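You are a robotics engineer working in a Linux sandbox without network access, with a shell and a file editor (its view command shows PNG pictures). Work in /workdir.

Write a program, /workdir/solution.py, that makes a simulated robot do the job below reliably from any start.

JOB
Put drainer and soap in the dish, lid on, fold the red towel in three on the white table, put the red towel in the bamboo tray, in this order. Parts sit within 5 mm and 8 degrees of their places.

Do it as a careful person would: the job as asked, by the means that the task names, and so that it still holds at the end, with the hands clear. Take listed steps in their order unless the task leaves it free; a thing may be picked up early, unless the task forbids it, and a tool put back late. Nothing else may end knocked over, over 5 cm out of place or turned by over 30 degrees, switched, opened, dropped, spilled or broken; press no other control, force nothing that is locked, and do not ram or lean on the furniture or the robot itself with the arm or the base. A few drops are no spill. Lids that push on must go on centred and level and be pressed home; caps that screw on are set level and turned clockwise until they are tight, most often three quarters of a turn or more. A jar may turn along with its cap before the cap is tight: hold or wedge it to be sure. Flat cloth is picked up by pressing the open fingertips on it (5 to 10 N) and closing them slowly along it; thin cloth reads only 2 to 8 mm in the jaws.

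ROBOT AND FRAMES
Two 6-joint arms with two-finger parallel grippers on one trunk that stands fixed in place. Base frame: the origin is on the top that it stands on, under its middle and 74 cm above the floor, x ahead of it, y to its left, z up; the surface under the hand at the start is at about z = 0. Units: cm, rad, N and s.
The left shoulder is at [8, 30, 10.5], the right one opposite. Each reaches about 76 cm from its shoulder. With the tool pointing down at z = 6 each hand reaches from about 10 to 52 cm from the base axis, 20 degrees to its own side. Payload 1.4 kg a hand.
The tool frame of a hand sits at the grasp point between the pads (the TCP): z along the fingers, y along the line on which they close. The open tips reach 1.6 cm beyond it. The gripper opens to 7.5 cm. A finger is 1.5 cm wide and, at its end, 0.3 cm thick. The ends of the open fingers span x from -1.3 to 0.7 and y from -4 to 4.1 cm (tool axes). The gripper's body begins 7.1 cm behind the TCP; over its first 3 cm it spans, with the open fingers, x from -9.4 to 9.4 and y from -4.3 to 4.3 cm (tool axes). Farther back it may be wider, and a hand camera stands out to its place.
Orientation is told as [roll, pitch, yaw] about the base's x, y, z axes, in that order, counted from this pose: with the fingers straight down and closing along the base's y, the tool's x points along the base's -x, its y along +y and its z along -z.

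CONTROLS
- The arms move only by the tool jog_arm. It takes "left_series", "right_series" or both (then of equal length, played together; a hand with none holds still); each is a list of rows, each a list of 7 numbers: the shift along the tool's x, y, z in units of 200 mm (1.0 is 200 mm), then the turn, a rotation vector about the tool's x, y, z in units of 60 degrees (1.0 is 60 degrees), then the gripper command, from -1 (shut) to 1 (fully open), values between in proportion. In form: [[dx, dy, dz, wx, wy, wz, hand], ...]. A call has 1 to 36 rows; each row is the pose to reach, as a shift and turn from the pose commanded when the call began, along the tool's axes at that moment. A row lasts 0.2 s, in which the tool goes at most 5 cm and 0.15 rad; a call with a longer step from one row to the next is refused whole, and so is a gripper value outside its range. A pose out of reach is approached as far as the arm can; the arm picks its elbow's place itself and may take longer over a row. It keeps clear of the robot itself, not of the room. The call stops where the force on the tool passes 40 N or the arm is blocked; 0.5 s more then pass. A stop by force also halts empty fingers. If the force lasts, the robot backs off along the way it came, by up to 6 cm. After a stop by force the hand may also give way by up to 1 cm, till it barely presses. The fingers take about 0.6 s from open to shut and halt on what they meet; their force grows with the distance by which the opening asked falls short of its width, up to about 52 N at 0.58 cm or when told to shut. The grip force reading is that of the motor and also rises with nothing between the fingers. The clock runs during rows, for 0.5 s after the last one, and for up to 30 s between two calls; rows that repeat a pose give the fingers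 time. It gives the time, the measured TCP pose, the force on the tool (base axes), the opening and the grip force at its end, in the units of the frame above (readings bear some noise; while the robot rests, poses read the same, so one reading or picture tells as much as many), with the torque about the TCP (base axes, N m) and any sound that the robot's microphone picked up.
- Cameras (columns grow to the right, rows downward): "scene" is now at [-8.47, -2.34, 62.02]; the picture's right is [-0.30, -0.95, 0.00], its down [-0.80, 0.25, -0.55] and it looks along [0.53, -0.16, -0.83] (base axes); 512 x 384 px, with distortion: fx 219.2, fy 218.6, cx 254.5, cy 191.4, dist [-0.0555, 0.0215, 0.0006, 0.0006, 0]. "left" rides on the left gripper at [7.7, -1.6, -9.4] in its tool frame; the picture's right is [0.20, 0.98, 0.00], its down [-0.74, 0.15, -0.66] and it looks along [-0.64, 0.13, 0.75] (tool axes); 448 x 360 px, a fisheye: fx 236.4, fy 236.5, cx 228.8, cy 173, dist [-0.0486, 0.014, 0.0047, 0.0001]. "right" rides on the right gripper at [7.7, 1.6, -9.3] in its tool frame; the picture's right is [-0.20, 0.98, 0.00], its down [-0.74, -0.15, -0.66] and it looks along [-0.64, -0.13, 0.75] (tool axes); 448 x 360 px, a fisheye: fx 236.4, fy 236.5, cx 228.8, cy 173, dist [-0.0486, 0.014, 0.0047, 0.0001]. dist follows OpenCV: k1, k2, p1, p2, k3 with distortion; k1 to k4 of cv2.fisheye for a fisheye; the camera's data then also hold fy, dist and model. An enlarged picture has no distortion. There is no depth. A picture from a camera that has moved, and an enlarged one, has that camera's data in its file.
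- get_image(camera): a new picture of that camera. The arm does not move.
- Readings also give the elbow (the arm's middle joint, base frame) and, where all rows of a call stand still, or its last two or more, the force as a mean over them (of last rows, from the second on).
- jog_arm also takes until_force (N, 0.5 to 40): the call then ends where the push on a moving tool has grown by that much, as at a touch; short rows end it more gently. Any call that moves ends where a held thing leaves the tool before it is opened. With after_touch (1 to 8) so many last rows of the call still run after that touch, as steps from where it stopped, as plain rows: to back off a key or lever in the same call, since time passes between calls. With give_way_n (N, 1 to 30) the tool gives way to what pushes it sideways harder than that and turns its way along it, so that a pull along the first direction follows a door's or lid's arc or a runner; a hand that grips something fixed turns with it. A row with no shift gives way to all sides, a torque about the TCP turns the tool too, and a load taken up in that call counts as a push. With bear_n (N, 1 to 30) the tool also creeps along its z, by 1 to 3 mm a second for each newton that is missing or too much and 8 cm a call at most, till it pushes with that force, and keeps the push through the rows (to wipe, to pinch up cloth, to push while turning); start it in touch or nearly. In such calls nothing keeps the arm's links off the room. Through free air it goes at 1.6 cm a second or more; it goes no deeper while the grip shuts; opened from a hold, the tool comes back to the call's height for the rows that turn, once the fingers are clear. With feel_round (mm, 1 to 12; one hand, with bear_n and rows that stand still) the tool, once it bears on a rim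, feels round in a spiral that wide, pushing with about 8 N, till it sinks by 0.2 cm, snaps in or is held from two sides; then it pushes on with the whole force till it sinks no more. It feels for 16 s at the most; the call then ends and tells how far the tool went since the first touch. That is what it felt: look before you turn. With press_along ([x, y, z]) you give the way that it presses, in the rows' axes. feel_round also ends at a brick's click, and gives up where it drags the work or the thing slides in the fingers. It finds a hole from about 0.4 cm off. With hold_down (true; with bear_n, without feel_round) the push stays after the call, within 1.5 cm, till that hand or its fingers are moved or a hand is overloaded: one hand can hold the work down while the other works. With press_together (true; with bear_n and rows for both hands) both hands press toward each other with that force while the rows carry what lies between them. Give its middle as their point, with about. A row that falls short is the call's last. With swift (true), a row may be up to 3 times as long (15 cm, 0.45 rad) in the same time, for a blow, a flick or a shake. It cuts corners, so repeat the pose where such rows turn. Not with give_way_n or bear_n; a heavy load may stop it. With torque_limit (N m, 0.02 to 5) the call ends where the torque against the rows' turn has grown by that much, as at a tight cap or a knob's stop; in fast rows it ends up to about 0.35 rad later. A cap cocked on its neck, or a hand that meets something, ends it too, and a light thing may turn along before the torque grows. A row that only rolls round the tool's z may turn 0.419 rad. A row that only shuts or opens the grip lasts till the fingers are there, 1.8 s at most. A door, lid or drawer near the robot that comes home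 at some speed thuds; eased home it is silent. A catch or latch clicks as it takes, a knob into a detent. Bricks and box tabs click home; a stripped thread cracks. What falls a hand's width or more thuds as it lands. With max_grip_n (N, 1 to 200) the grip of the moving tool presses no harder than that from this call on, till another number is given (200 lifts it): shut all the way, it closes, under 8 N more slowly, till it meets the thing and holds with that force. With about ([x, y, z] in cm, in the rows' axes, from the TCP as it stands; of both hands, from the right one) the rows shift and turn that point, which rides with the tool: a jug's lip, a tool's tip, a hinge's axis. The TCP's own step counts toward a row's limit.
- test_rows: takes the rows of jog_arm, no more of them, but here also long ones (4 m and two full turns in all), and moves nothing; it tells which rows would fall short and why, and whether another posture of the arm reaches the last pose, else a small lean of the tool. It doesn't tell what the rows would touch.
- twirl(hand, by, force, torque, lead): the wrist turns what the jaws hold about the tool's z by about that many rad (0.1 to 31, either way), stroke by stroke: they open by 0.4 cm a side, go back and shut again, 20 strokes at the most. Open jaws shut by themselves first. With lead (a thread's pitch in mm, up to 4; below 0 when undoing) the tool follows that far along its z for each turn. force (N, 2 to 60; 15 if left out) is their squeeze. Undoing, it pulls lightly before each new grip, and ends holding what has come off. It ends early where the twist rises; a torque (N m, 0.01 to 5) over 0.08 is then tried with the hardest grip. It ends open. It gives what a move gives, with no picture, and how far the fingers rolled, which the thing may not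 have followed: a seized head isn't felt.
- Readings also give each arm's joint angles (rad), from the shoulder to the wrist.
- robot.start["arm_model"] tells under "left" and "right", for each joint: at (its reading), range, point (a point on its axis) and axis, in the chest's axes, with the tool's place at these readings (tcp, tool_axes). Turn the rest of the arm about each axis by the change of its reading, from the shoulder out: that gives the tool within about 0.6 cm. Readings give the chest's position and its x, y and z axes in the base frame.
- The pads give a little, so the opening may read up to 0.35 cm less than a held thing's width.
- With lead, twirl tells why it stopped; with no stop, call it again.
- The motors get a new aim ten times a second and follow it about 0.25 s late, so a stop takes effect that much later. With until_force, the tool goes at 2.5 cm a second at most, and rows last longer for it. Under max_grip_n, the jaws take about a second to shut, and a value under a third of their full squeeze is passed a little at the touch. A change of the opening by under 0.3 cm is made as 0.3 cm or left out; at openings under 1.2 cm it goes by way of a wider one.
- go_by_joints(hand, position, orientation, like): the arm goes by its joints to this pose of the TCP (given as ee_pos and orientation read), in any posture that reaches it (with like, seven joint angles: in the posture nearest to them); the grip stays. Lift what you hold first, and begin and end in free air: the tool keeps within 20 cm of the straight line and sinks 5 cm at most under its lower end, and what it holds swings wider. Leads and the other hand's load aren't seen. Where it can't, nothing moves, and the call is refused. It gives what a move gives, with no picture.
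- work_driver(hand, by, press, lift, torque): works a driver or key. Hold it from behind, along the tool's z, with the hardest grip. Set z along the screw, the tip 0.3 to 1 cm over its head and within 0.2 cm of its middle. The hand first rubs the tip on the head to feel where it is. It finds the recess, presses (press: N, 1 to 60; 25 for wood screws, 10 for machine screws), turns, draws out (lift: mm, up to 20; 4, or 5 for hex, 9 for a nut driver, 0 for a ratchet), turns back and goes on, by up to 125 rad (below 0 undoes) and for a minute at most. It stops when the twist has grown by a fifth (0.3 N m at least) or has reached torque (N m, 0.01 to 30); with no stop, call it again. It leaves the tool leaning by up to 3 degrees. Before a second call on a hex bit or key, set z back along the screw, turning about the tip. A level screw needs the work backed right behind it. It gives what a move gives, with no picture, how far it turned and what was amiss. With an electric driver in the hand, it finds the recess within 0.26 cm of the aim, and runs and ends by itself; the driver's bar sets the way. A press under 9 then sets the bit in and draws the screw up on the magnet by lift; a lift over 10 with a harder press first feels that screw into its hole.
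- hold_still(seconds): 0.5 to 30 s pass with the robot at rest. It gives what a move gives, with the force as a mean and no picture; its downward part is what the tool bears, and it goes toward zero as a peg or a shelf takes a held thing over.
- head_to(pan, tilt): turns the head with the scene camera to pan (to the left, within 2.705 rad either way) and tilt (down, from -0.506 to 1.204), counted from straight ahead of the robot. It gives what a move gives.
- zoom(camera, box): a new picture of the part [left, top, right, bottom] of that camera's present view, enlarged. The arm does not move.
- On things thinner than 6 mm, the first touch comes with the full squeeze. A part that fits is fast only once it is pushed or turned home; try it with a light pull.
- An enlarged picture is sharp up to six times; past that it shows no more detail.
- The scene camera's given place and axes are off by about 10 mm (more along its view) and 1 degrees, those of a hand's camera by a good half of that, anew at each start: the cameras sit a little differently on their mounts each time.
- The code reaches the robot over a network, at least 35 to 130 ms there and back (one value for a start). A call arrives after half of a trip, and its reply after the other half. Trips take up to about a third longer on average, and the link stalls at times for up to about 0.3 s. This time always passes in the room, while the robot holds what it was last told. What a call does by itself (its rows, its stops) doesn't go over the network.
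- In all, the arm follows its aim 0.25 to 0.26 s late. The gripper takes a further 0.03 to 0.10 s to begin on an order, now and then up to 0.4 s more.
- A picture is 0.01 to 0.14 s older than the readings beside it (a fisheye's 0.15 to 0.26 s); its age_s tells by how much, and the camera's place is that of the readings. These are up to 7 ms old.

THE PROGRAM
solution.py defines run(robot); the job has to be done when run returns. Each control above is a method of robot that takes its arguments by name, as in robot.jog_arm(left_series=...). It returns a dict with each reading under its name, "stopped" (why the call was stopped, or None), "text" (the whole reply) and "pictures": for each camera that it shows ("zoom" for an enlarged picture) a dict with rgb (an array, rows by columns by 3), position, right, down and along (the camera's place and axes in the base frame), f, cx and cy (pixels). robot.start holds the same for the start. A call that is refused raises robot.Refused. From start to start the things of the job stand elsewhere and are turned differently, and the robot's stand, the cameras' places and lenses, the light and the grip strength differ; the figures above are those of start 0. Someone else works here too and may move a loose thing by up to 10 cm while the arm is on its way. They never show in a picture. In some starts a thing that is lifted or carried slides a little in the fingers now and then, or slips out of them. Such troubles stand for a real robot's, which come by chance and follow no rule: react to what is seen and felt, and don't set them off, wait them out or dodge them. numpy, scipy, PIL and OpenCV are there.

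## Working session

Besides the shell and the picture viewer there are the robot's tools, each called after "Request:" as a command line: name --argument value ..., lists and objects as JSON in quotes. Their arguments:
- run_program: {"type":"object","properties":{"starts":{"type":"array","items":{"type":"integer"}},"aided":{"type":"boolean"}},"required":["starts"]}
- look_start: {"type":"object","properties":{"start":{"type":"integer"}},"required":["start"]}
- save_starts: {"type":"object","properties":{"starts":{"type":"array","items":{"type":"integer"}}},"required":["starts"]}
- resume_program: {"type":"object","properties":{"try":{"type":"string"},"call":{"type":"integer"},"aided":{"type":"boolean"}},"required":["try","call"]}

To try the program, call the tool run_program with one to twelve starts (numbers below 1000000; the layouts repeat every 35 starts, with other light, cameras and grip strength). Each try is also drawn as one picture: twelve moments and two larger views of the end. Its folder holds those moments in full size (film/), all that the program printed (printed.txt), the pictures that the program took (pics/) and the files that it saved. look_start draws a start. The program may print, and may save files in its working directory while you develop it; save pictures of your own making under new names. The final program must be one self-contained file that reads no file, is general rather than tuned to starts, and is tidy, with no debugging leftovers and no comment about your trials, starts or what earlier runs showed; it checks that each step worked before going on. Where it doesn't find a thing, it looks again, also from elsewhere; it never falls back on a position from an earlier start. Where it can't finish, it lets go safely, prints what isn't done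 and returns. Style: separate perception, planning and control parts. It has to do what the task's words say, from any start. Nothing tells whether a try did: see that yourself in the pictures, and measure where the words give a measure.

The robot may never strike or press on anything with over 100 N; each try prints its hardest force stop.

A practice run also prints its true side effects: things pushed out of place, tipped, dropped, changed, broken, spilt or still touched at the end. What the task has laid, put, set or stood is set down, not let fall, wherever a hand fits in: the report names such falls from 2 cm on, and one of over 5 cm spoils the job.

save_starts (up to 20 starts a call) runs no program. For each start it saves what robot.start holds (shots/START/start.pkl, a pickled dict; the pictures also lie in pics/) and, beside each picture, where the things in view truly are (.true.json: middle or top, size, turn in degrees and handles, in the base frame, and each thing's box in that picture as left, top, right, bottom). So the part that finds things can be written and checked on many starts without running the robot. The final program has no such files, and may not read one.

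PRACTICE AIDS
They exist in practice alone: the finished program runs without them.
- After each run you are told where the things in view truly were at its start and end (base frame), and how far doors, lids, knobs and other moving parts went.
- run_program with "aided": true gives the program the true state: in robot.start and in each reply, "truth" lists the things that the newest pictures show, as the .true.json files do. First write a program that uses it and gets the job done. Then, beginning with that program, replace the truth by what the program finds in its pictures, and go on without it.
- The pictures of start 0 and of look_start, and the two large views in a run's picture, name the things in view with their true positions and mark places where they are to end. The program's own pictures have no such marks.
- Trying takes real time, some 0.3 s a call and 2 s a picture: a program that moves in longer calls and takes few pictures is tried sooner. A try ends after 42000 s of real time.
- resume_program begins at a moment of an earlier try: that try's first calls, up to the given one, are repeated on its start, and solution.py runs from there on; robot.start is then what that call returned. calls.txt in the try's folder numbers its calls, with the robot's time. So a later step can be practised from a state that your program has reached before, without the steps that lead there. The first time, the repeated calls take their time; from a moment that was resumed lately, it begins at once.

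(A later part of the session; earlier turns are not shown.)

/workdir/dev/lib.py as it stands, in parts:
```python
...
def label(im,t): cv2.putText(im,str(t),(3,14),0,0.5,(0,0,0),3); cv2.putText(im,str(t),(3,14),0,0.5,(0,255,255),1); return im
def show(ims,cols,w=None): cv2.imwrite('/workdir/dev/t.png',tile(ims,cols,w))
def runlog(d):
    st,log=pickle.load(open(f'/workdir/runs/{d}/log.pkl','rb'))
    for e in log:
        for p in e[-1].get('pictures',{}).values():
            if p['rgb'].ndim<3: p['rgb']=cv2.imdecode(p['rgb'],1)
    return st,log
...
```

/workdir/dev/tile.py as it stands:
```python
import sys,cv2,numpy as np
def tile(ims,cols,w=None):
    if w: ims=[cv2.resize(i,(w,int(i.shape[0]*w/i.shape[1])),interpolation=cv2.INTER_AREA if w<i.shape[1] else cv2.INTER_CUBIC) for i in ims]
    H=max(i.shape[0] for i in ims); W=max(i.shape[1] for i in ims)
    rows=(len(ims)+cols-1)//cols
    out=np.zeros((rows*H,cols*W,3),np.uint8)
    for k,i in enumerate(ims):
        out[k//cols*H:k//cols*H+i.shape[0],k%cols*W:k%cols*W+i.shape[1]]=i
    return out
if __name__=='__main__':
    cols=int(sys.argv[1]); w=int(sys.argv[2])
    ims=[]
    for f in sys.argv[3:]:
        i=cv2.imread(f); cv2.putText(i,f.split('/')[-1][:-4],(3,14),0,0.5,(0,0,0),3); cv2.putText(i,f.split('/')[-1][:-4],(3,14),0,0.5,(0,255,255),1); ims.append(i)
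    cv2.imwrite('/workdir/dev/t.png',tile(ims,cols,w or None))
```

```bash
cd /workdir/dev; grep -vE 'found (tray|dish) (1.00|0.9)|width|at grip' ../runs/036_start540/out.txt | cut -c1-190 | sed -n 18,95p
```

```text
29 24s/68 fit drainer 0.94 0.56 [-0.02,-0.08,0.04] [0.11,-0.42,-0.24]
29 24s/68 fit dish 1.00 0.67 [-0.1,-0.23,-0.01] [0.51,-0.71,-0.69]
29 24s/68 relative [0.11,0.02,1.12] 0.71 true None
30 30s/80 blocked 5.70
33 38s/96 blocked 5.61
38 42s/104 fit drainer 1.00 0.90 [0.27,0.21,0.35] [-0.97,-0.62,0.45]
38 42s/104 fit dish 1.00 0.92 [0.33,0.21,0.32] [0.44,-0.52,-0.39]
38 42s/104 SITS drainer [-0.03,0.04,0.63] 1.38 true None
42 45s/111 found lid 1.00 [17.06,-12.95,0.0]
45 45s/114 found soap 1.00 [19.17,7.37,0.0]
46 45s/115 found drainer 0.92 [33.18,-3.81,0.6]
48 45s/117 found drainer 0.91 [33.18,-3.81,0.6]
48 45s/117 seat error drainer [0.02,0.05,0.01] [-0.05,0.01,0.02] None
48 45s/117 plan soap right 0.00 4.00 True
50 52s/125 fit soap 0.43 1.00 [-2.26,3.05,0.5] [0.93,0.45,-3.07]
50 52s/125 failed the soap is not where it should be
54 57s/134 found lid 1.00 [17.06,-12.95,0.0]
58 57s/137 found soap 1.00 [14.52,13.98,0.0]
59 57s/138 found drainer 0.92 [33.18,-3.81,0.6]
61 57s/140 found drainer 0.92 [33.18,-3.81,0.6]
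61 57s/140 seat error soap [-18.64,17.85,1.54] None None
61 57s/140 plan soap left 0.00 4.00 True
63 62s/146 fit soap 1.00 1.00 [-0.22,0.45,-0.1] [-1.43,-2.16,5.2]
65 64s/149 fit soap 1.00 1.00 [0.16,0.09,0.12] [2.5,2.07,-0.3]
69 68s/158 fit soap 1.00 0.61 [-0.02,0.01,0.29] [-0.07,0.73,-0.02]
71 72s/169 fit soap 0.94 0.18 [0.02,-0.02,-0.02] [0.44,-0.19,-0.28]
71 72s/169 fit dish 1.00 0.68 [-0.46,1.16,0.03] [0.05,0.3,4.81]
71 72s/169 relative [-0.75,-1.19,3.49] -4.82 true None
73 74s/174 fit soap 1.00 0.15 [0.02,0.03,0.05] [0.43,-0.36,0.03]
73 74s/174 fit dish 1.00 0.72 [0.18,0.04,-0.0] [0.01,0.09,0.76]
73 74s/174 relative [-0.09,0.26,3.28] -0.65 true None
75 75s/178 fit soap 1.00 0.12 [0.04,-0.04,-0.03] [0.17,-0.1,-0.01]
75 75s/178 fit dish 1.00 0.72 [-0.0,-0.08,-0.06] [0.07,0.13,-0.29]
75 75s/178 relative [0.04,-0.02,2.76] 0.27 true None
77 76s/183 fit soap 0.81 0.32 [-0.27,-0.48,-0.19] [2.73,-0.4,-0.18]
77 76s/183 fit dish 1.00 0.72 [-0.11,-0.12,0.01] [0.02,-0.09,-0.33]
77 76s/183 relative [-0.48,-0.21,1.8] 0.14 true None
79 78s/189 fit soap 1.00 0.15 [0.06,0.02,-0.0] [0.3,-0.3,-0.08]
79 78s/189 fit dish 1.00 0.71 [0.17,0.16,0.04] [0.03,-0.04,0.16]
79 78s/189 relative [0.49,0.3,3.39] 0.26 true None
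81 79s/193 fit soap 1.00 0.12 [0.05,-0.04,-0.02] [0.24,-0.12,-0.34]
81 79s/193 fit dish 1.00 0.72 [-0.25,-0.12,-0.03] [0.03,0.29,-0.3]
81 79s/193 relative [0.25,-0.02,3.87] 0.27 true None
83 81s/198 fit soap 1.00 0.16 [0.03,-0.04,-0.02] [0.24,-0.09,-0.18]
83 81s/198 fit dish 1.00 0.72 [-0.03,-0.03,-0.02] [0.1,0.03,-0.01]
83 81s/198 relative [0.04,-0.04,2.6] -0.01 true None
85 82s/202 fit soap 0.87 0.40 [-0.25,-0.62,-0.43] [3.43,-1.03,0.69]
85 82s/202 fit dish 1.00 0.71 [0.04,-0.03,0.05] [0.21,-0.24,-0.07]
85 82s/202 relative [-0.55,-0.21,1.49] 0.71 true None
87 84s/208 fit soap 1.00 0.15 [0.03,-0.02,0.02] [0.2,-0.01,-0.32]
87 84s/208 fit dish 1.00 0.70 [0.2,0.2,0.04] [0.01,0.0,0.39]
87 84s/208 relative [0.54,0.32,3.6] -0.73 true None
89 85s/212 fit soap 1.00 0.15 [0.08,-0.02,0.03] [0.24,0.12,-0.3]
89 85s/212 fit dish 1.00 0.72 [-0.24,-0.12,-0.03] [-0.02,0.24,-0.41]
89 85s/212 relative [0.15,-0.07,3.89] 0.48 true None
91 86s/215 fit soap 0.90 0.10 [0.0,-0.1,-0.07] [0.39,-0.18,-0.08]
91 86s/215 fit dish 1.00 0.72 [0.02,-0.07,0.01] [0.1,0.01,0.12]
91 86s/215 relative [-0.03,0.12,2.49] -0.34 true None
93 88s/220 fit soap 0.92 0.38 [-0.23,-0.63,-0.45] [3.43,-0.89,0.7]
93 88s/220 fit dish 1.00 0.71 [0.09,0.05,0.02] [0.09,-0.05,0.19]
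93 88s/220 relative [-0.67,-0.16,1.5] 0.39 true None
95 90s/226 fit soap 1.00 0.12 [-0.06,-0.06,-0.01] [0.16,-0.01,-0.14]
95 90s/226 fit dish 1.00 0.70 [0.02,0.16,0.05] [-0.08,0.07,0.02]
95 90s/226 relative [0.69,0.19,3.69] -0.43 true None
97 91s/231 fit soap 1.00 0.12 [0.04,-0.16,-0.11] [0.74,-0.52,-0.79]
97 91s/231 fit dish 1.00 0.72 [-0.13,-0.16,-0.14] [0.18,0.28,0.15]
97 91s/231 relative [0.15,0.13,3.85] -0.30 true None
99 93s/235 fit soap 1.00 0.14 [0.01,0.02,-0.06] [0.17,-0.12,0.02]
99 93s/235 fit dish 1.00 0.73 [-0.04,0.02,0.0] [-0.06,0.04,-0.18]
99 93s/235 relative [-0.21,-0.18,2.68] -0.23 true None
101 94s/239 fit soap 0.78 0.33 [-0.26,-0.48,-0.09] [1.99,-0.47,0.25]
101 94s/239 fit dish 1.00 0.71 [0.23,0.05,0.08] [0.03,-0.25,-0.14]
101 94s/239 relative [-0.69,-0.17,1.9] 0.42 true None
102 95s/243 failed the soap cannot be lined up
110 106s/272 found lid 1.00 [17.06,-12.95,0.0]
113 106s/275 found soap 1.00 [26.3,3.1,0.0]
114 106s/276 found drainer 0.91 [33.18,-3.81,0.6]
116 106s/277 found drainer 0.91 [33.18,-3.81,0.6]
```

```bash
cd /workdir/dev && grep -vE 'found (tray|dish) (1.00|0.9)|width|at grip' ../runs/036_start549/out.txt | cut -c1-170 | awk '$1>=70' | head -40; echo ======; grep -E 'seat error|failed|plan |nudge| ! ' ../runs/036_start558/out.txt | cut -c1-170 | head -40
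```

```text
70 57s/141 found drainer 0.92 [38.83,-50.75,0.6]
70 57s/141 seat error soap [0.15,-0.15,-0.01] [0.21,-0.27,-0.01] None
70 57s/141 plan lid right 0.00 2.00 True
73 63s/149 fit dish 0.92 0.99 [-0.31,-0.41,0.08] [-1.27,0.09,3.27]
75 66s/152 fit lid 0.62 0.54 [1.85,-1.98,-0.03] [0.86,1.76,1.5]
77 67s/154 fit lid 0.54 0.54 [0.27,0.36,0.53] [-0.38,0.55,0.97]
81 73s/162 failed the fingers did not close on the lid
86 76s/169 found lid 0.76 [10.21,-49.19,0.0]
89 76s/171 found soap 1.00 [39.03,-50.91,1.9]
90 76s/171 found drainer 0.92 [38.83,-50.75,0.6]
90 76s/171 seat error lid [-28.68,1.58,0.27] None None
90 76s/172 plan lid right 0.00 2.00 True
93 83s/180 fit dish 0.98 0.95 [-0.29,-0.36,-0.01] [-1.19,0.02,3.43]
95 85s/184 fit lid 0.63 0.54 [1.9,-1.97,-0.08] [-0.08,-0.22,4.3]
97 86s/185 fit lid 0.53 0.55 [0.0,-0.09,-0.14] [0.23,0.9,-0.91]
101 92s/194 failed the fingers did not close on the lid
106 96s/201 found lid 0.81 [10.16,-49.15,0.0]
109 96s/203 found soap 1.00 [39.03,-50.9,1.9]
110 96s/204 found drainer 0.92 [38.83,-50.75,0.6]
110 96s/204 seat error lid [-28.74,1.61,0.26] None None
110 96s/204 plan lid right 0.00 2.00 True
113 102s/211 fit dish 0.98 0.95 [-0.38,-0.37,-0.02] [-1.09,0.03,3.23]
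115 105s/215 fit lid 0.59 0.56 [1.91,-1.89,-0.01] [0.55,1.14,2.41]
117 106s/218 fit lid 0.50 0.56 [0.12,0.16,0.4] [-0.24,0.58,0.55]
121 112s/227 failed the fingers did not close on the lid
126 115s/236 found lid 0.78 [10.15,-49.15,0.0]
129 115s/238 found soap 1.00 [39.03,-50.9,1.9]
130 115s/239 found drainer 0.93 [38.84,-50.76,0.6]
130 115s/239 seat error lid [-28.74,1.61,0.26] None None
130 115s/239 plan lid right 0.00 2.00 True
133 122s/247 fit dish 0.95 0.96 [-0.34,-0.4,-0.0] [-1.38,-0.23,3.35]
135 124s/252 fit lid 0.62 0.54 [1.83,-2.0,-0.05] [0.28,0.78,3.09]
137 125s/255 fit lid 0.53 0.55 [0.12,0.07,0.15] [-0.11,0.28,0.23]
141 131s/264 failed the fingers did not close on the lid
146 135s/272 found lid 0.81 [10.15,-49.15,0.0]
149 135s/274 found soap 1.00 [39.03,-50.9,1.9]
150 135s/275 found drainer 0.92 [38.84,-50.76,0.6]
150 135s/275 seat error lid [-28.75,1.62,0.26] None None
150 135s/275 plan lid right 0.00 2.00 True
153 141s/283 fit dish 0.93 0.98 [-0.44,-0.25,-0.22] [-0.83,0.38,3.37]
======
14 4s/24 plan drainer right 0.60 5.20 True
47 28s/86 seat error drainer [-0.22,0.12,0.0] [-0.14,-0.01,-0.01] None
47 28s/86 plan soap right 0.52 4.00 True
76 50s/137 seat error soap [-0.53,-0.04,-0.01] [-0.16,-0.15,-0.01] None
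76 50s/137 plan lid right 0.60 2.00 True
87 63s/160 failed the lid is not where it should be
88 64s/162 ! jog_arm stopped in row 1 (right hand): the held thing left the tool; the commanded pose is now the measured one 
106 74s/186 seat error lid [-35.25,-6.41,0.74] None None
106 74s/186 plan lid right 0.60 2.00 True
118 89s/211 ! jog_arm stopped in row 7 (right hand): the held thing left the tool; the commanded pose is now the measured one 
118 89s/211 failed carrying the lid was cut short
237 170s/396 seat error lid [25.17,6.52,-0.68] None None
237 170s/398 failed no hand can move the drainer
363 256s/609 seat error drainer [-7.05,94.09,-1.29] None None
363 256s/610 nudge drainer left 0.40 [-3.83,-3.21,0.0]
365 261s/619 failed the drainer is not where it should be
483 345s/819 seat error drainer [30.1,6.51,-0.72] None None
483 345s/819 failed no hand can move the drainer
608 431s/1047 seat error drainer [-8.02,93.91,-1.31] None None
608 431s/1048 nudge drainer left 0.40 [-1.5,-2.6,0.0]
610 436s/1057 failed the drainer is not where it should be
735 525s/1284 seat error drainer [-7.23,93.56,-1.29] None None
735 525s/1284 nudge drainer left 0.40 [-2.3,-1.93,0.0]
737 529s/1294 failed the drainer is not where it should be
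860 618s/1518 seat error drainer [-8.85,93.67,-1.34] None None
860 618s/1518 nudge drainer left 0.40 [-2.3,-1.93,0.0]
862 623s/1526 failed the drainer is not where it should be
983 711s/1719 seat error drainer [-8.3,94.84,-1.34] None None
983 711s/1719 nudge drainer left 0.50 [-3.83,-3.21,0.0]
985 716s/1729 failed the drainer is not where it should be
1101 800s/1915 seat error drainer [30.2,6.71,-0.72] None None
1101 800s/1916 failed no hand can move the drainer
1215 881s/2101 seat error drainer [30.33,6.62,-0.73] None None
1215 881s/2101 failed no hand can move the drainer
1335 961s/2244 seat error drainer [30.98,6.34,-0.7] None None
1335 961s/2245 failed no hand can move the drainer
1458 1043s/2395 seat error drainer [31.02,6.42,-0.69] None None
1458 1043s/2395 failed no hand can move the drainer
1583 1128s/2549 seat error drainer [-7.52,94.58,-1.19] None None
1583 1128s/2550 nudge drainer left 0.40 [-3.83,-3.21,0.0]
```

```bash
cd /workdir/dev && awk '$1>=76 && $1<=240' ../runs/036_start558/out.txt | cut -c1-130 | head -70; echo =====; grep -E 'seat error|failed|plan |nudge| ! |SITS|found soap' ../runs/036_start540/out.txt | awk '$1>=116' | cut -c1-130 | head -30
```

```text
76 50s/137 found drainer 0.80 [55.31,-7.4,0.6]
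76 50s/137 seat error soap [-0.53,-0.04,-0.01] [-0.16,-0.15,-0.01] None
76 50s/137 plan lid right 0.60 2.00 True
79 56s/145 fit dish 1.00 0.45 [0.1,0.47,0.01] [1.43,1.02,-1.62]
81 58s/149 fit lid 1.00 0.60 [-0.76,0.26,-0.07] [0.45,2.51,-1.4]
83 59s/152 fit lid 0.93 0.42 [0.44,0.28,-0.01] [0.82,-0.24,0.44]
84 60s/153 at grip [0.15,-0.17,-0.16] 1
85 62s/157 width 2.14 21.80
87 63s/160 width 2.20 0.10
87 63s/160 fit lid 0.00 0.32 [0.0,0.0,0.0] [0.0,0.0,0.0]
87 63s/160 failed the lid is not where it should be
88 64s/162 ! jog_arm stopped in row 1 (right hand): the held thing left the tool; the commanded pose is now the measured one 
98 73s/179 found dish 0.73 [55.45,-7.52,-0.0]
99 73s/180 found lid 1.00 [20.21,-13.94,0.0]
104 74s/185 found dish 0.73 [55.46,-7.52,-0.0]
105 74s/185 found soap 1.00 [54.93,-7.58,1.9]
106 74s/186 found drainer 0.80 [55.29,-7.42,0.6]
106 74s/186 seat error lid [-35.25,-6.41,0.74] None None
106 74s/186 plan lid right 0.60 2.00 True
109 79s/193 fit dish 1.00 0.51 [0.02,0.17,0.11] [1.3,1.53,-1.85]
111 82s/197 fit lid 1.00 0.59 [-0.77,0.34,0.08] [0.94,1.92,-1.31]
113 83s/199 fit lid 0.92 0.52 [0.29,0.02,-0.03] [-0.35,0.85,-0.63]
114 84s/200 at grip [0.04,-0.18,-0.26] 1
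115 86s/204 width 2.13 21.00
117 87s/207 width 2.13 20.60
117 87s/207 fit lid 1.00 0.39 [0.12,0.03,0.32] [0.14,-0.88,-0.12]
118 89s/211 ! jog_arm stopped in row 7 (right hand): the held thing left the tool; the commanded pose is now the measured one 
118 89s/211 failed carrying the lid was cut short
126 94s/222 found dish 0.79 [26.58,-14.11,-0.0]
129 94s/224 found lid 0.82 [51.85,-7.19,0.0]
134 96s/229 found dish 0.52 [26.68,-13.72,-0.0]
136 96s/230 found soap 0.50 None
141 96s/234 found drainer 0.50 None
146 101s/243 found soap 0.50 None
151 101s/247 found drainer 0.50 None
156 108s/260 found soap 0.50 None
161 108s/264 found drainer 0.50 None
167 116s/281 found soap 0.50 None
169 116s/283 found drainer 0.50 None
174 119s/291 found soap 0.50 None
178 119s/294 found drainer 0.50 None
183 127s/307 found soap 0.50 None
184 127s/308 found drainer 0.50 None
188 132s/317 found soap 0.95 [57.08,-6.87,0.0]
190 132s/319 found drainer 0.50 None
198 136s/329 found drainer 0.50 None
206 141s/341 found drainer 0.50 None
214 147s/353 found drainer 0.50 None
220 155s/366 found drainer 0.50 None
227 158s/373 found drainer 0.50 None
232 165s/386 found drainer 0.50 None
237 170s/396 found drainer 0.68 [56.96,-7.15,-0.0]
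237 170s/396 seat error lid [25.17,6.52,-0.68] None None
237 170s/398 failed no hand can move the drainer
=====
116 106s/277 seat error soap [-6.88,6.98,-0.0] None None
116 106s/278 plan soap right 0.00 4.00 True
135 126s/318 SITS soap [0.36,-0.04,1.97] 0.62 true None
142 129s/327 found soap 1.00 [33.48,-3.67,1.9]
143 129s/328 seat error soap [0.33,0.19,0.0] [0.28,0.23,0.01] None
143 129s/328 plan lid right 0.00 2.00 True
180 165s/431 SITS lid [0.62,0.87,1.08] 0.86 true None
186 169s/443 seat error lid [1.77,0.72,-0.13] None None
186 169s/453 plan lid right 0.00 2.00 False
188 183s/480 failed the lid is not where it should be
194 187s/490 seat error lid [1.78,0.7,-0.12] None None
194 187s/500 plan lid right 0.00 2.00 False
196 202s/527 failed the lid is not where it should be
202 206s/540 seat error lid [1.78,0.7,-0.13] None None
202 206s/549 plan lid right 0.00 2.00 False
204 220s/574 failed the lid is not where it should be
210 224s/586 seat error lid [1.78,0.71,-0.13] None None
210 224s/596 plan lid right 0.00 2.00 False
212 238s/620 failed the lid is not where it should be
218 242s/631 seat error lid [1.78,0.7,-0.12] None None
218 242s/641 plan lid right 0.00 2.00 False
220 257s/663 failed the lid is not where it should be
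226 261s/675 seat error lid [1.78,0.69,-0.13] None None
226 261s/685 plan lid right 0.00 2.00 False
228 276s/711 failed the lid is not where it should be
234 280s/722 seat error lid [1.77,0.7,-0.13] None None
234 280s/731 plan lid right 0.00 2.00 False
236 295s/754 failed the lid is not where it should be
242 299s/768 seat error lid [1.78,0.69,-0.13] None None
242 299s/777 plan lid right 0.00 2.00 False
```

```bash
cd /workdir/dev && cat > t56.py <<'E'
exec(open('/workdir/dev/lib.py').read())
ims=[]
for a in sys.argv[2:]:
    d,ns=a.split(':'); st,log=runlog(d)
    for n in ns.split(','):
        for c,p in log[int(n)-1][-1].get('pictures',{}).items(): ims.append(label(np.ascontiguousarray(p['rgb'][...,::-1]),d[-3:]+' '+n))
show(ims,int(sys.argv[1]),420)
E
python3 t56.py 4 036_start540:75,77 036_start549:75,83,84,86 036_start558:81,83,87,106,111,117
```

```text
(no output)
```

View /workdir/dev/t.png

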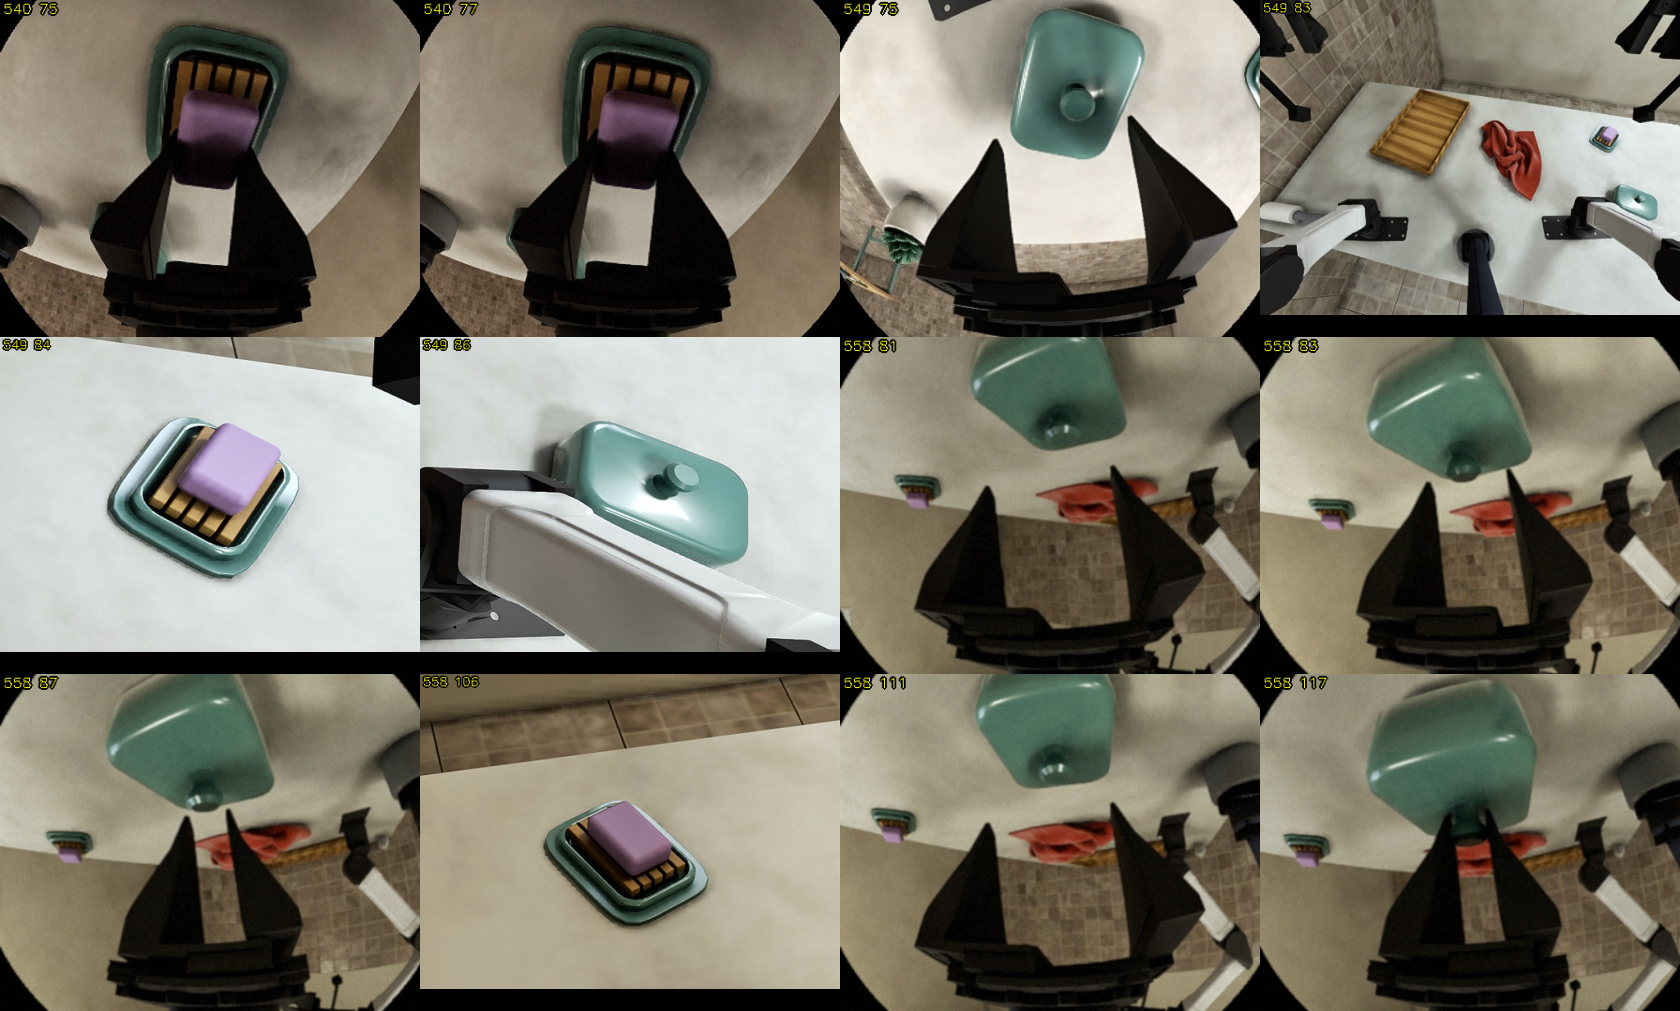

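```bash
cd /workdir/dev && awk '$1>=143 && $1<=188' ../runs/036_start540/out.txt | grep -v width | cut -c1-110 | head -64; python3 t56.py 4 036_start540:154,156,158,160,164,180,183,188; cp t.png t2.png; grep -E ' towel |failed|pinch|lifted| ! ' ../runs/036_start551/out.txt | cut -c1-110 | head -60; python3 - <<'E'
exec(open('/workdir/dev/lib.py').read())
fs=sorted(glob.glob('/workdir/runs/036_start551/*_towel.jpg'))
show([label(cv2.imread(f),os.path.basename(f)[:3]) for f in fs[:24]],6,280)
E
```

```text
143 129s/328 found drainer 0.88 [33.2,-3.8,0.6]
143 129s/328 seat error soap [0.33,0.19,0.0] [0.28,0.23,0.01] None
143 129s/328 plan lid right 0.00 2.00 True
146 136s/341 fit dish 1.00 0.64 [-0.47,2.23,0.32] [3.28,-3.84,-3.31]
148 138s/346 fit lid 1.00 0.39 [-0.81,2.36,0.59] [1.76,1.29,-0.09]
150 139s/348 fit lid 1.00 0.41 [-0.52,0.31,-0.36] [1.85,-0.09,-1.07]
152 140s/350 fit lid 1.00 0.43 [-0.12,0.03,0.04] [0.88,-0.34,-0.78]
153 141s/351 at grip [0.02,-0.08,0.07] 2
156 144s/358 fit lid 1.00 0.34 [0.31,-0.06,0.05] [-0.53,-0.72,-0.15]
158 148s/366 fit lid 1.00 0.36 [-0.19,0.02,-0.65] [-0.77,0.43,0.26]
158 148s/366 fit dish 0.00 0.00 [0.0,0.0,0.0] [0.0,0.0,0.0]
158 148s/366 relative [-0.75,-1.49,4.35] 4.15 true None
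160 149s/372 fit lid 1.00 0.34 [-0.12,0.11,-0.62] [-0.25,0.55,0.52]
160 149s/372 fit dish 1.00 0.31 [-0.33,0.3,-0.01] [-0.0,-0.03,-0.5]
160 149s/372 relative [0.95,-0.33,2.65] 1.08 true None
162 150s/378 fit lid 1.00 0.34 [-0.13,0.17,-0.64] [0.38,0.74,0.86]
162 150s/378 fit dish 1.00 0.52 [-0.28,0.33,0.01] [-0.01,0.01,-0.78]
162 150s/378 relative [0.65,0.08,2.87] 0.87 true None
164 152s/382 fit lid 1.00 0.34 [-0.21,0.27,-0.61] [0.6,0.71,1.17]
164 152s/382 fit dish 1.00 0.50 [-0.17,0.33,0.02] [-0.02,0.01,-0.91]
164 152s/382 relative [0.27,0.09,3.06] 0.54 true None
166 153s/387 fit lid 1.00 0.34 [-0.07,0.33,-0.5] [1.25,0.78,1.83]
166 153s/387 fit dish 1.00 0.53 [-0.11,0.24,0.02] [-0.01,0.02,-0.99]
166 153s/387 relative [0.56,0.17,2.64] 0.81 true None
168 154s/392 fit lid 0.97 0.34 [-0.04,0.39,-0.46] [1.43,0.88,2.25]
168 154s/392 fit dish 1.00 0.51 [-0.25,0.28,0.01] [-0.01,-0.01,-0.87]
168 154s/392 relative [0.08,0.13,2.91] 0.74 true None
170 156s/398 fit lid 1.00 0.34 [0.01,0.26,-0.47] [1.18,0.4,2.04]
170 156s/398 fit dish 1.00 0.46 [-0.12,0.31,0.02] [-0.02,0.01,-0.77]
170 156s/398 relative [0.35,-0.13,2.55] -0.11 true None
172 157s/403 fit lid 1.00 0.34 [0.04,0.29,-0.47] [0.79,0.47,2.09]
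172 157s/403 fit dish 1.00 0.49 [-0.28,0.29,0.01] [-0.01,0.0,-0.8]
172 157s/403 relative [0.07,-0.01,2.78] 0.46 true None
174 158s/407 fit lid 1.00 0.33 [0.02,0.28,-0.44] [0.86,0.5,2.12]
174 158s/407 fit dish 1.00 0.49 [-0.17,0.4,0.01] [-0.01,0.0,-0.71]
174 158s/407 relative [0.19,0.02,2.7] 0.17 true None
176 159s/412 fit lid 1.00 0.33 [-0.07,0.32,-0.45] [0.85,0.83,1.67]
176 159s/412 fit dish 1.00 0.50 [-0.19,0.4,0.0] [-0.0,-0.01,-0.99]
176 159s/412 relative [0.23,-0.01,2.51] -0.14 true None
180 165s/431 fit lid 0.59 0.39 [-0.05,1.09,0.64] [0.55,-0.53,2.75]
180 165s/431 fit dish 0.98 0.55 [0.17,0.06,0.02] [-0.02,-0.0,0.03]
180 165s/431 SITS lid [0.62,0.87,1.08] 0.86 true None
183 169s/440 found dish 0.98 [33.12,-3.87,-0.0]
186 169s/443 found lid 0.81 [34.9,-3.15,0.5]
186 169s/443 seat error lid [1.77,0.72,-0.13] None None
186 169s/453 plan lid right 0.00 2.00 False
188 183s/480 fit lid 0.40 0.49 [-2.25,1.91,0.88] [0.97,-4.06,-0.55]
188 183s/480 failed the lid is not where it should be
42 36s/88 failed the soap is not where it should be
110 95s/228 towel [[49.63,20.91],2.25,26.50,20.79] 363.59 0 False
110 95s/232 pinch left [39.73,27.0] 0.09 0.05
111 105s/247 pinch right [48.47,8.4] 0.51 1.71
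118 122s/321 lifted {left:0.44,right:0.47}
129 148s/449 towel [[38.88,27.23],1.05,31.47,29.48] 717.12 1 False
129 148s/451 pinch left [21.38,21.52] 0.09 1.22
130 155s/460 pinch right [44.97,12.75] 0.51 23.75
137 167s/508 lifted {left:0.42,right:0.26}
148 194s/645 towel [[33.7,31.65],1.02,34.75,17.25] 386.25 0 False
148 194s/654 pinch left [27.06,18.44] 0.09 0.55
154 213s/697 lifted {left:0.47}
164 234s/817 towel [[38.33,26.79],2.74,40.40,20.69] 611.03 0 False
164 234s/821 pinch left [56.64,24.24] 0.41 0.64
165 242s/833 pinch right [45.77,14.9] 0.70 1.53
172 254s/885 lifted {left:0.26,right:0.39}
183 278s/1015 towel [[36.77,27.19],1.12,31.99,30.39] 863.81 1 False
183 278s/1021 pinch left [52.32,33.37] 0.13 0.27
184 290s/1036 pinch right [42.76,8.84] 0.51 0.75
191 301s/1080 lifted {left:0.44,right:0.39}
208 337s/1272 towel [[37.64,34.49],1.31,33.19,18.23] 558.75 1 True
208 337s/1272 failed the hands cannot bring towel and tray together
213 337s/1277 towel [[37.64,34.5],1.31,33.20,18.22] 558.69 1 True
213 337s/1278 failed the hands cannot bring towel and tray together
218 337s/1282 towel [[37.64,34.5],1.31,33.20,18.22] 558.62 1 True
218 337s/1283 failed the hands cannot bring towel and tray together
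223 337s/1287 towel [[37.64,34.5],1.31,33.20,18.22] 558.62 1 True
223 337s/1288 failed the hands cannot bring towel and tray together
228 337s/1292 towel [[37.64,34.49],1.31,33.19,18.23] 558.62 1 True
228 337s/1293 failed the hands cannot bring towel and tray together
233 337s/1297 towel [[37.64,34.5],1.31,33.20,18.22] 558.69 1 True
233 337s/1313 pinch right [27.49,22.48] 0.51 2.11
239 372s/1378 lifted {right:0.75}
249 394s/1498 towel [[36.46,33.59],0.19,26.20,19.94] 379.56 0 False
249 394s/1501 pinch left [43.82,38.37] 0.09 0.05
255 409s/1537 lifted {left:0.42}
265 430s/1625 towel [[38.63,22.51],2.36,40.72,16.53] 495.81 0 False
265 430s/1629 pinch left [48.01,21.18] 0.22 0.35
266 438s/1637 pinch right [49.03,7.4] 0.70 1.62
273 450s/1685 lifted {left:0.42,right:0.39}
284 475s/1787 towel [[37.56,29.5],2.63,29.85,28.64] 511.25 0 False
284 475s/1790 pinch left [50.71,29.71] 0.13 0.11
290 489s/1817 lifted {left:0.42}
300 510s/1898 towel [[37.26,21.69],2.28,38.81,21.55] 610.72 0 False
300 510s/1902 pinch left [52.7,14.77] 0.41 1.01
301 518s/1911 pinch right [42.97,11.37] 0.51 1.74
308 529s/1952 lifted {left:0.23,right:0.44}
319 556s/2063 towel [[31.83,32.13],1.35,31.27,20.85] 446.06 0 False
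319 556s/2069 pinch left [38.21,23.37] 0.09 0.05
325 572s/2098 lifted {left:0.36}
335 592s/2167 towel [[38.85,24.15],2.76,37.54,14.41] 468.56 0 False
335 592s/2171 pinch left [51.09,15.28] 0.22 0.21
341 606s/2201 lifted {left:0.52}
351 627s/2279 towel [[32.89,26.73],2.17,33.86,20.35] 450.00 0 False
351 627s/2282 pinch left [41.11,29.14] 0.22 0.25
352 636s/2289 pinch right [43.24,16.18] 0.70 1.94
359 649s/2337 lifted {left:0.42,right:0.44}
370 673s/2440 towel [[28.83,30.0],1.57,24.50,20.84] 381.91 0 False
370 673s/2446 pinch left [36.94,22.34] 0.09 0.05
376 689s/2471 lifted {left:0.39}
```

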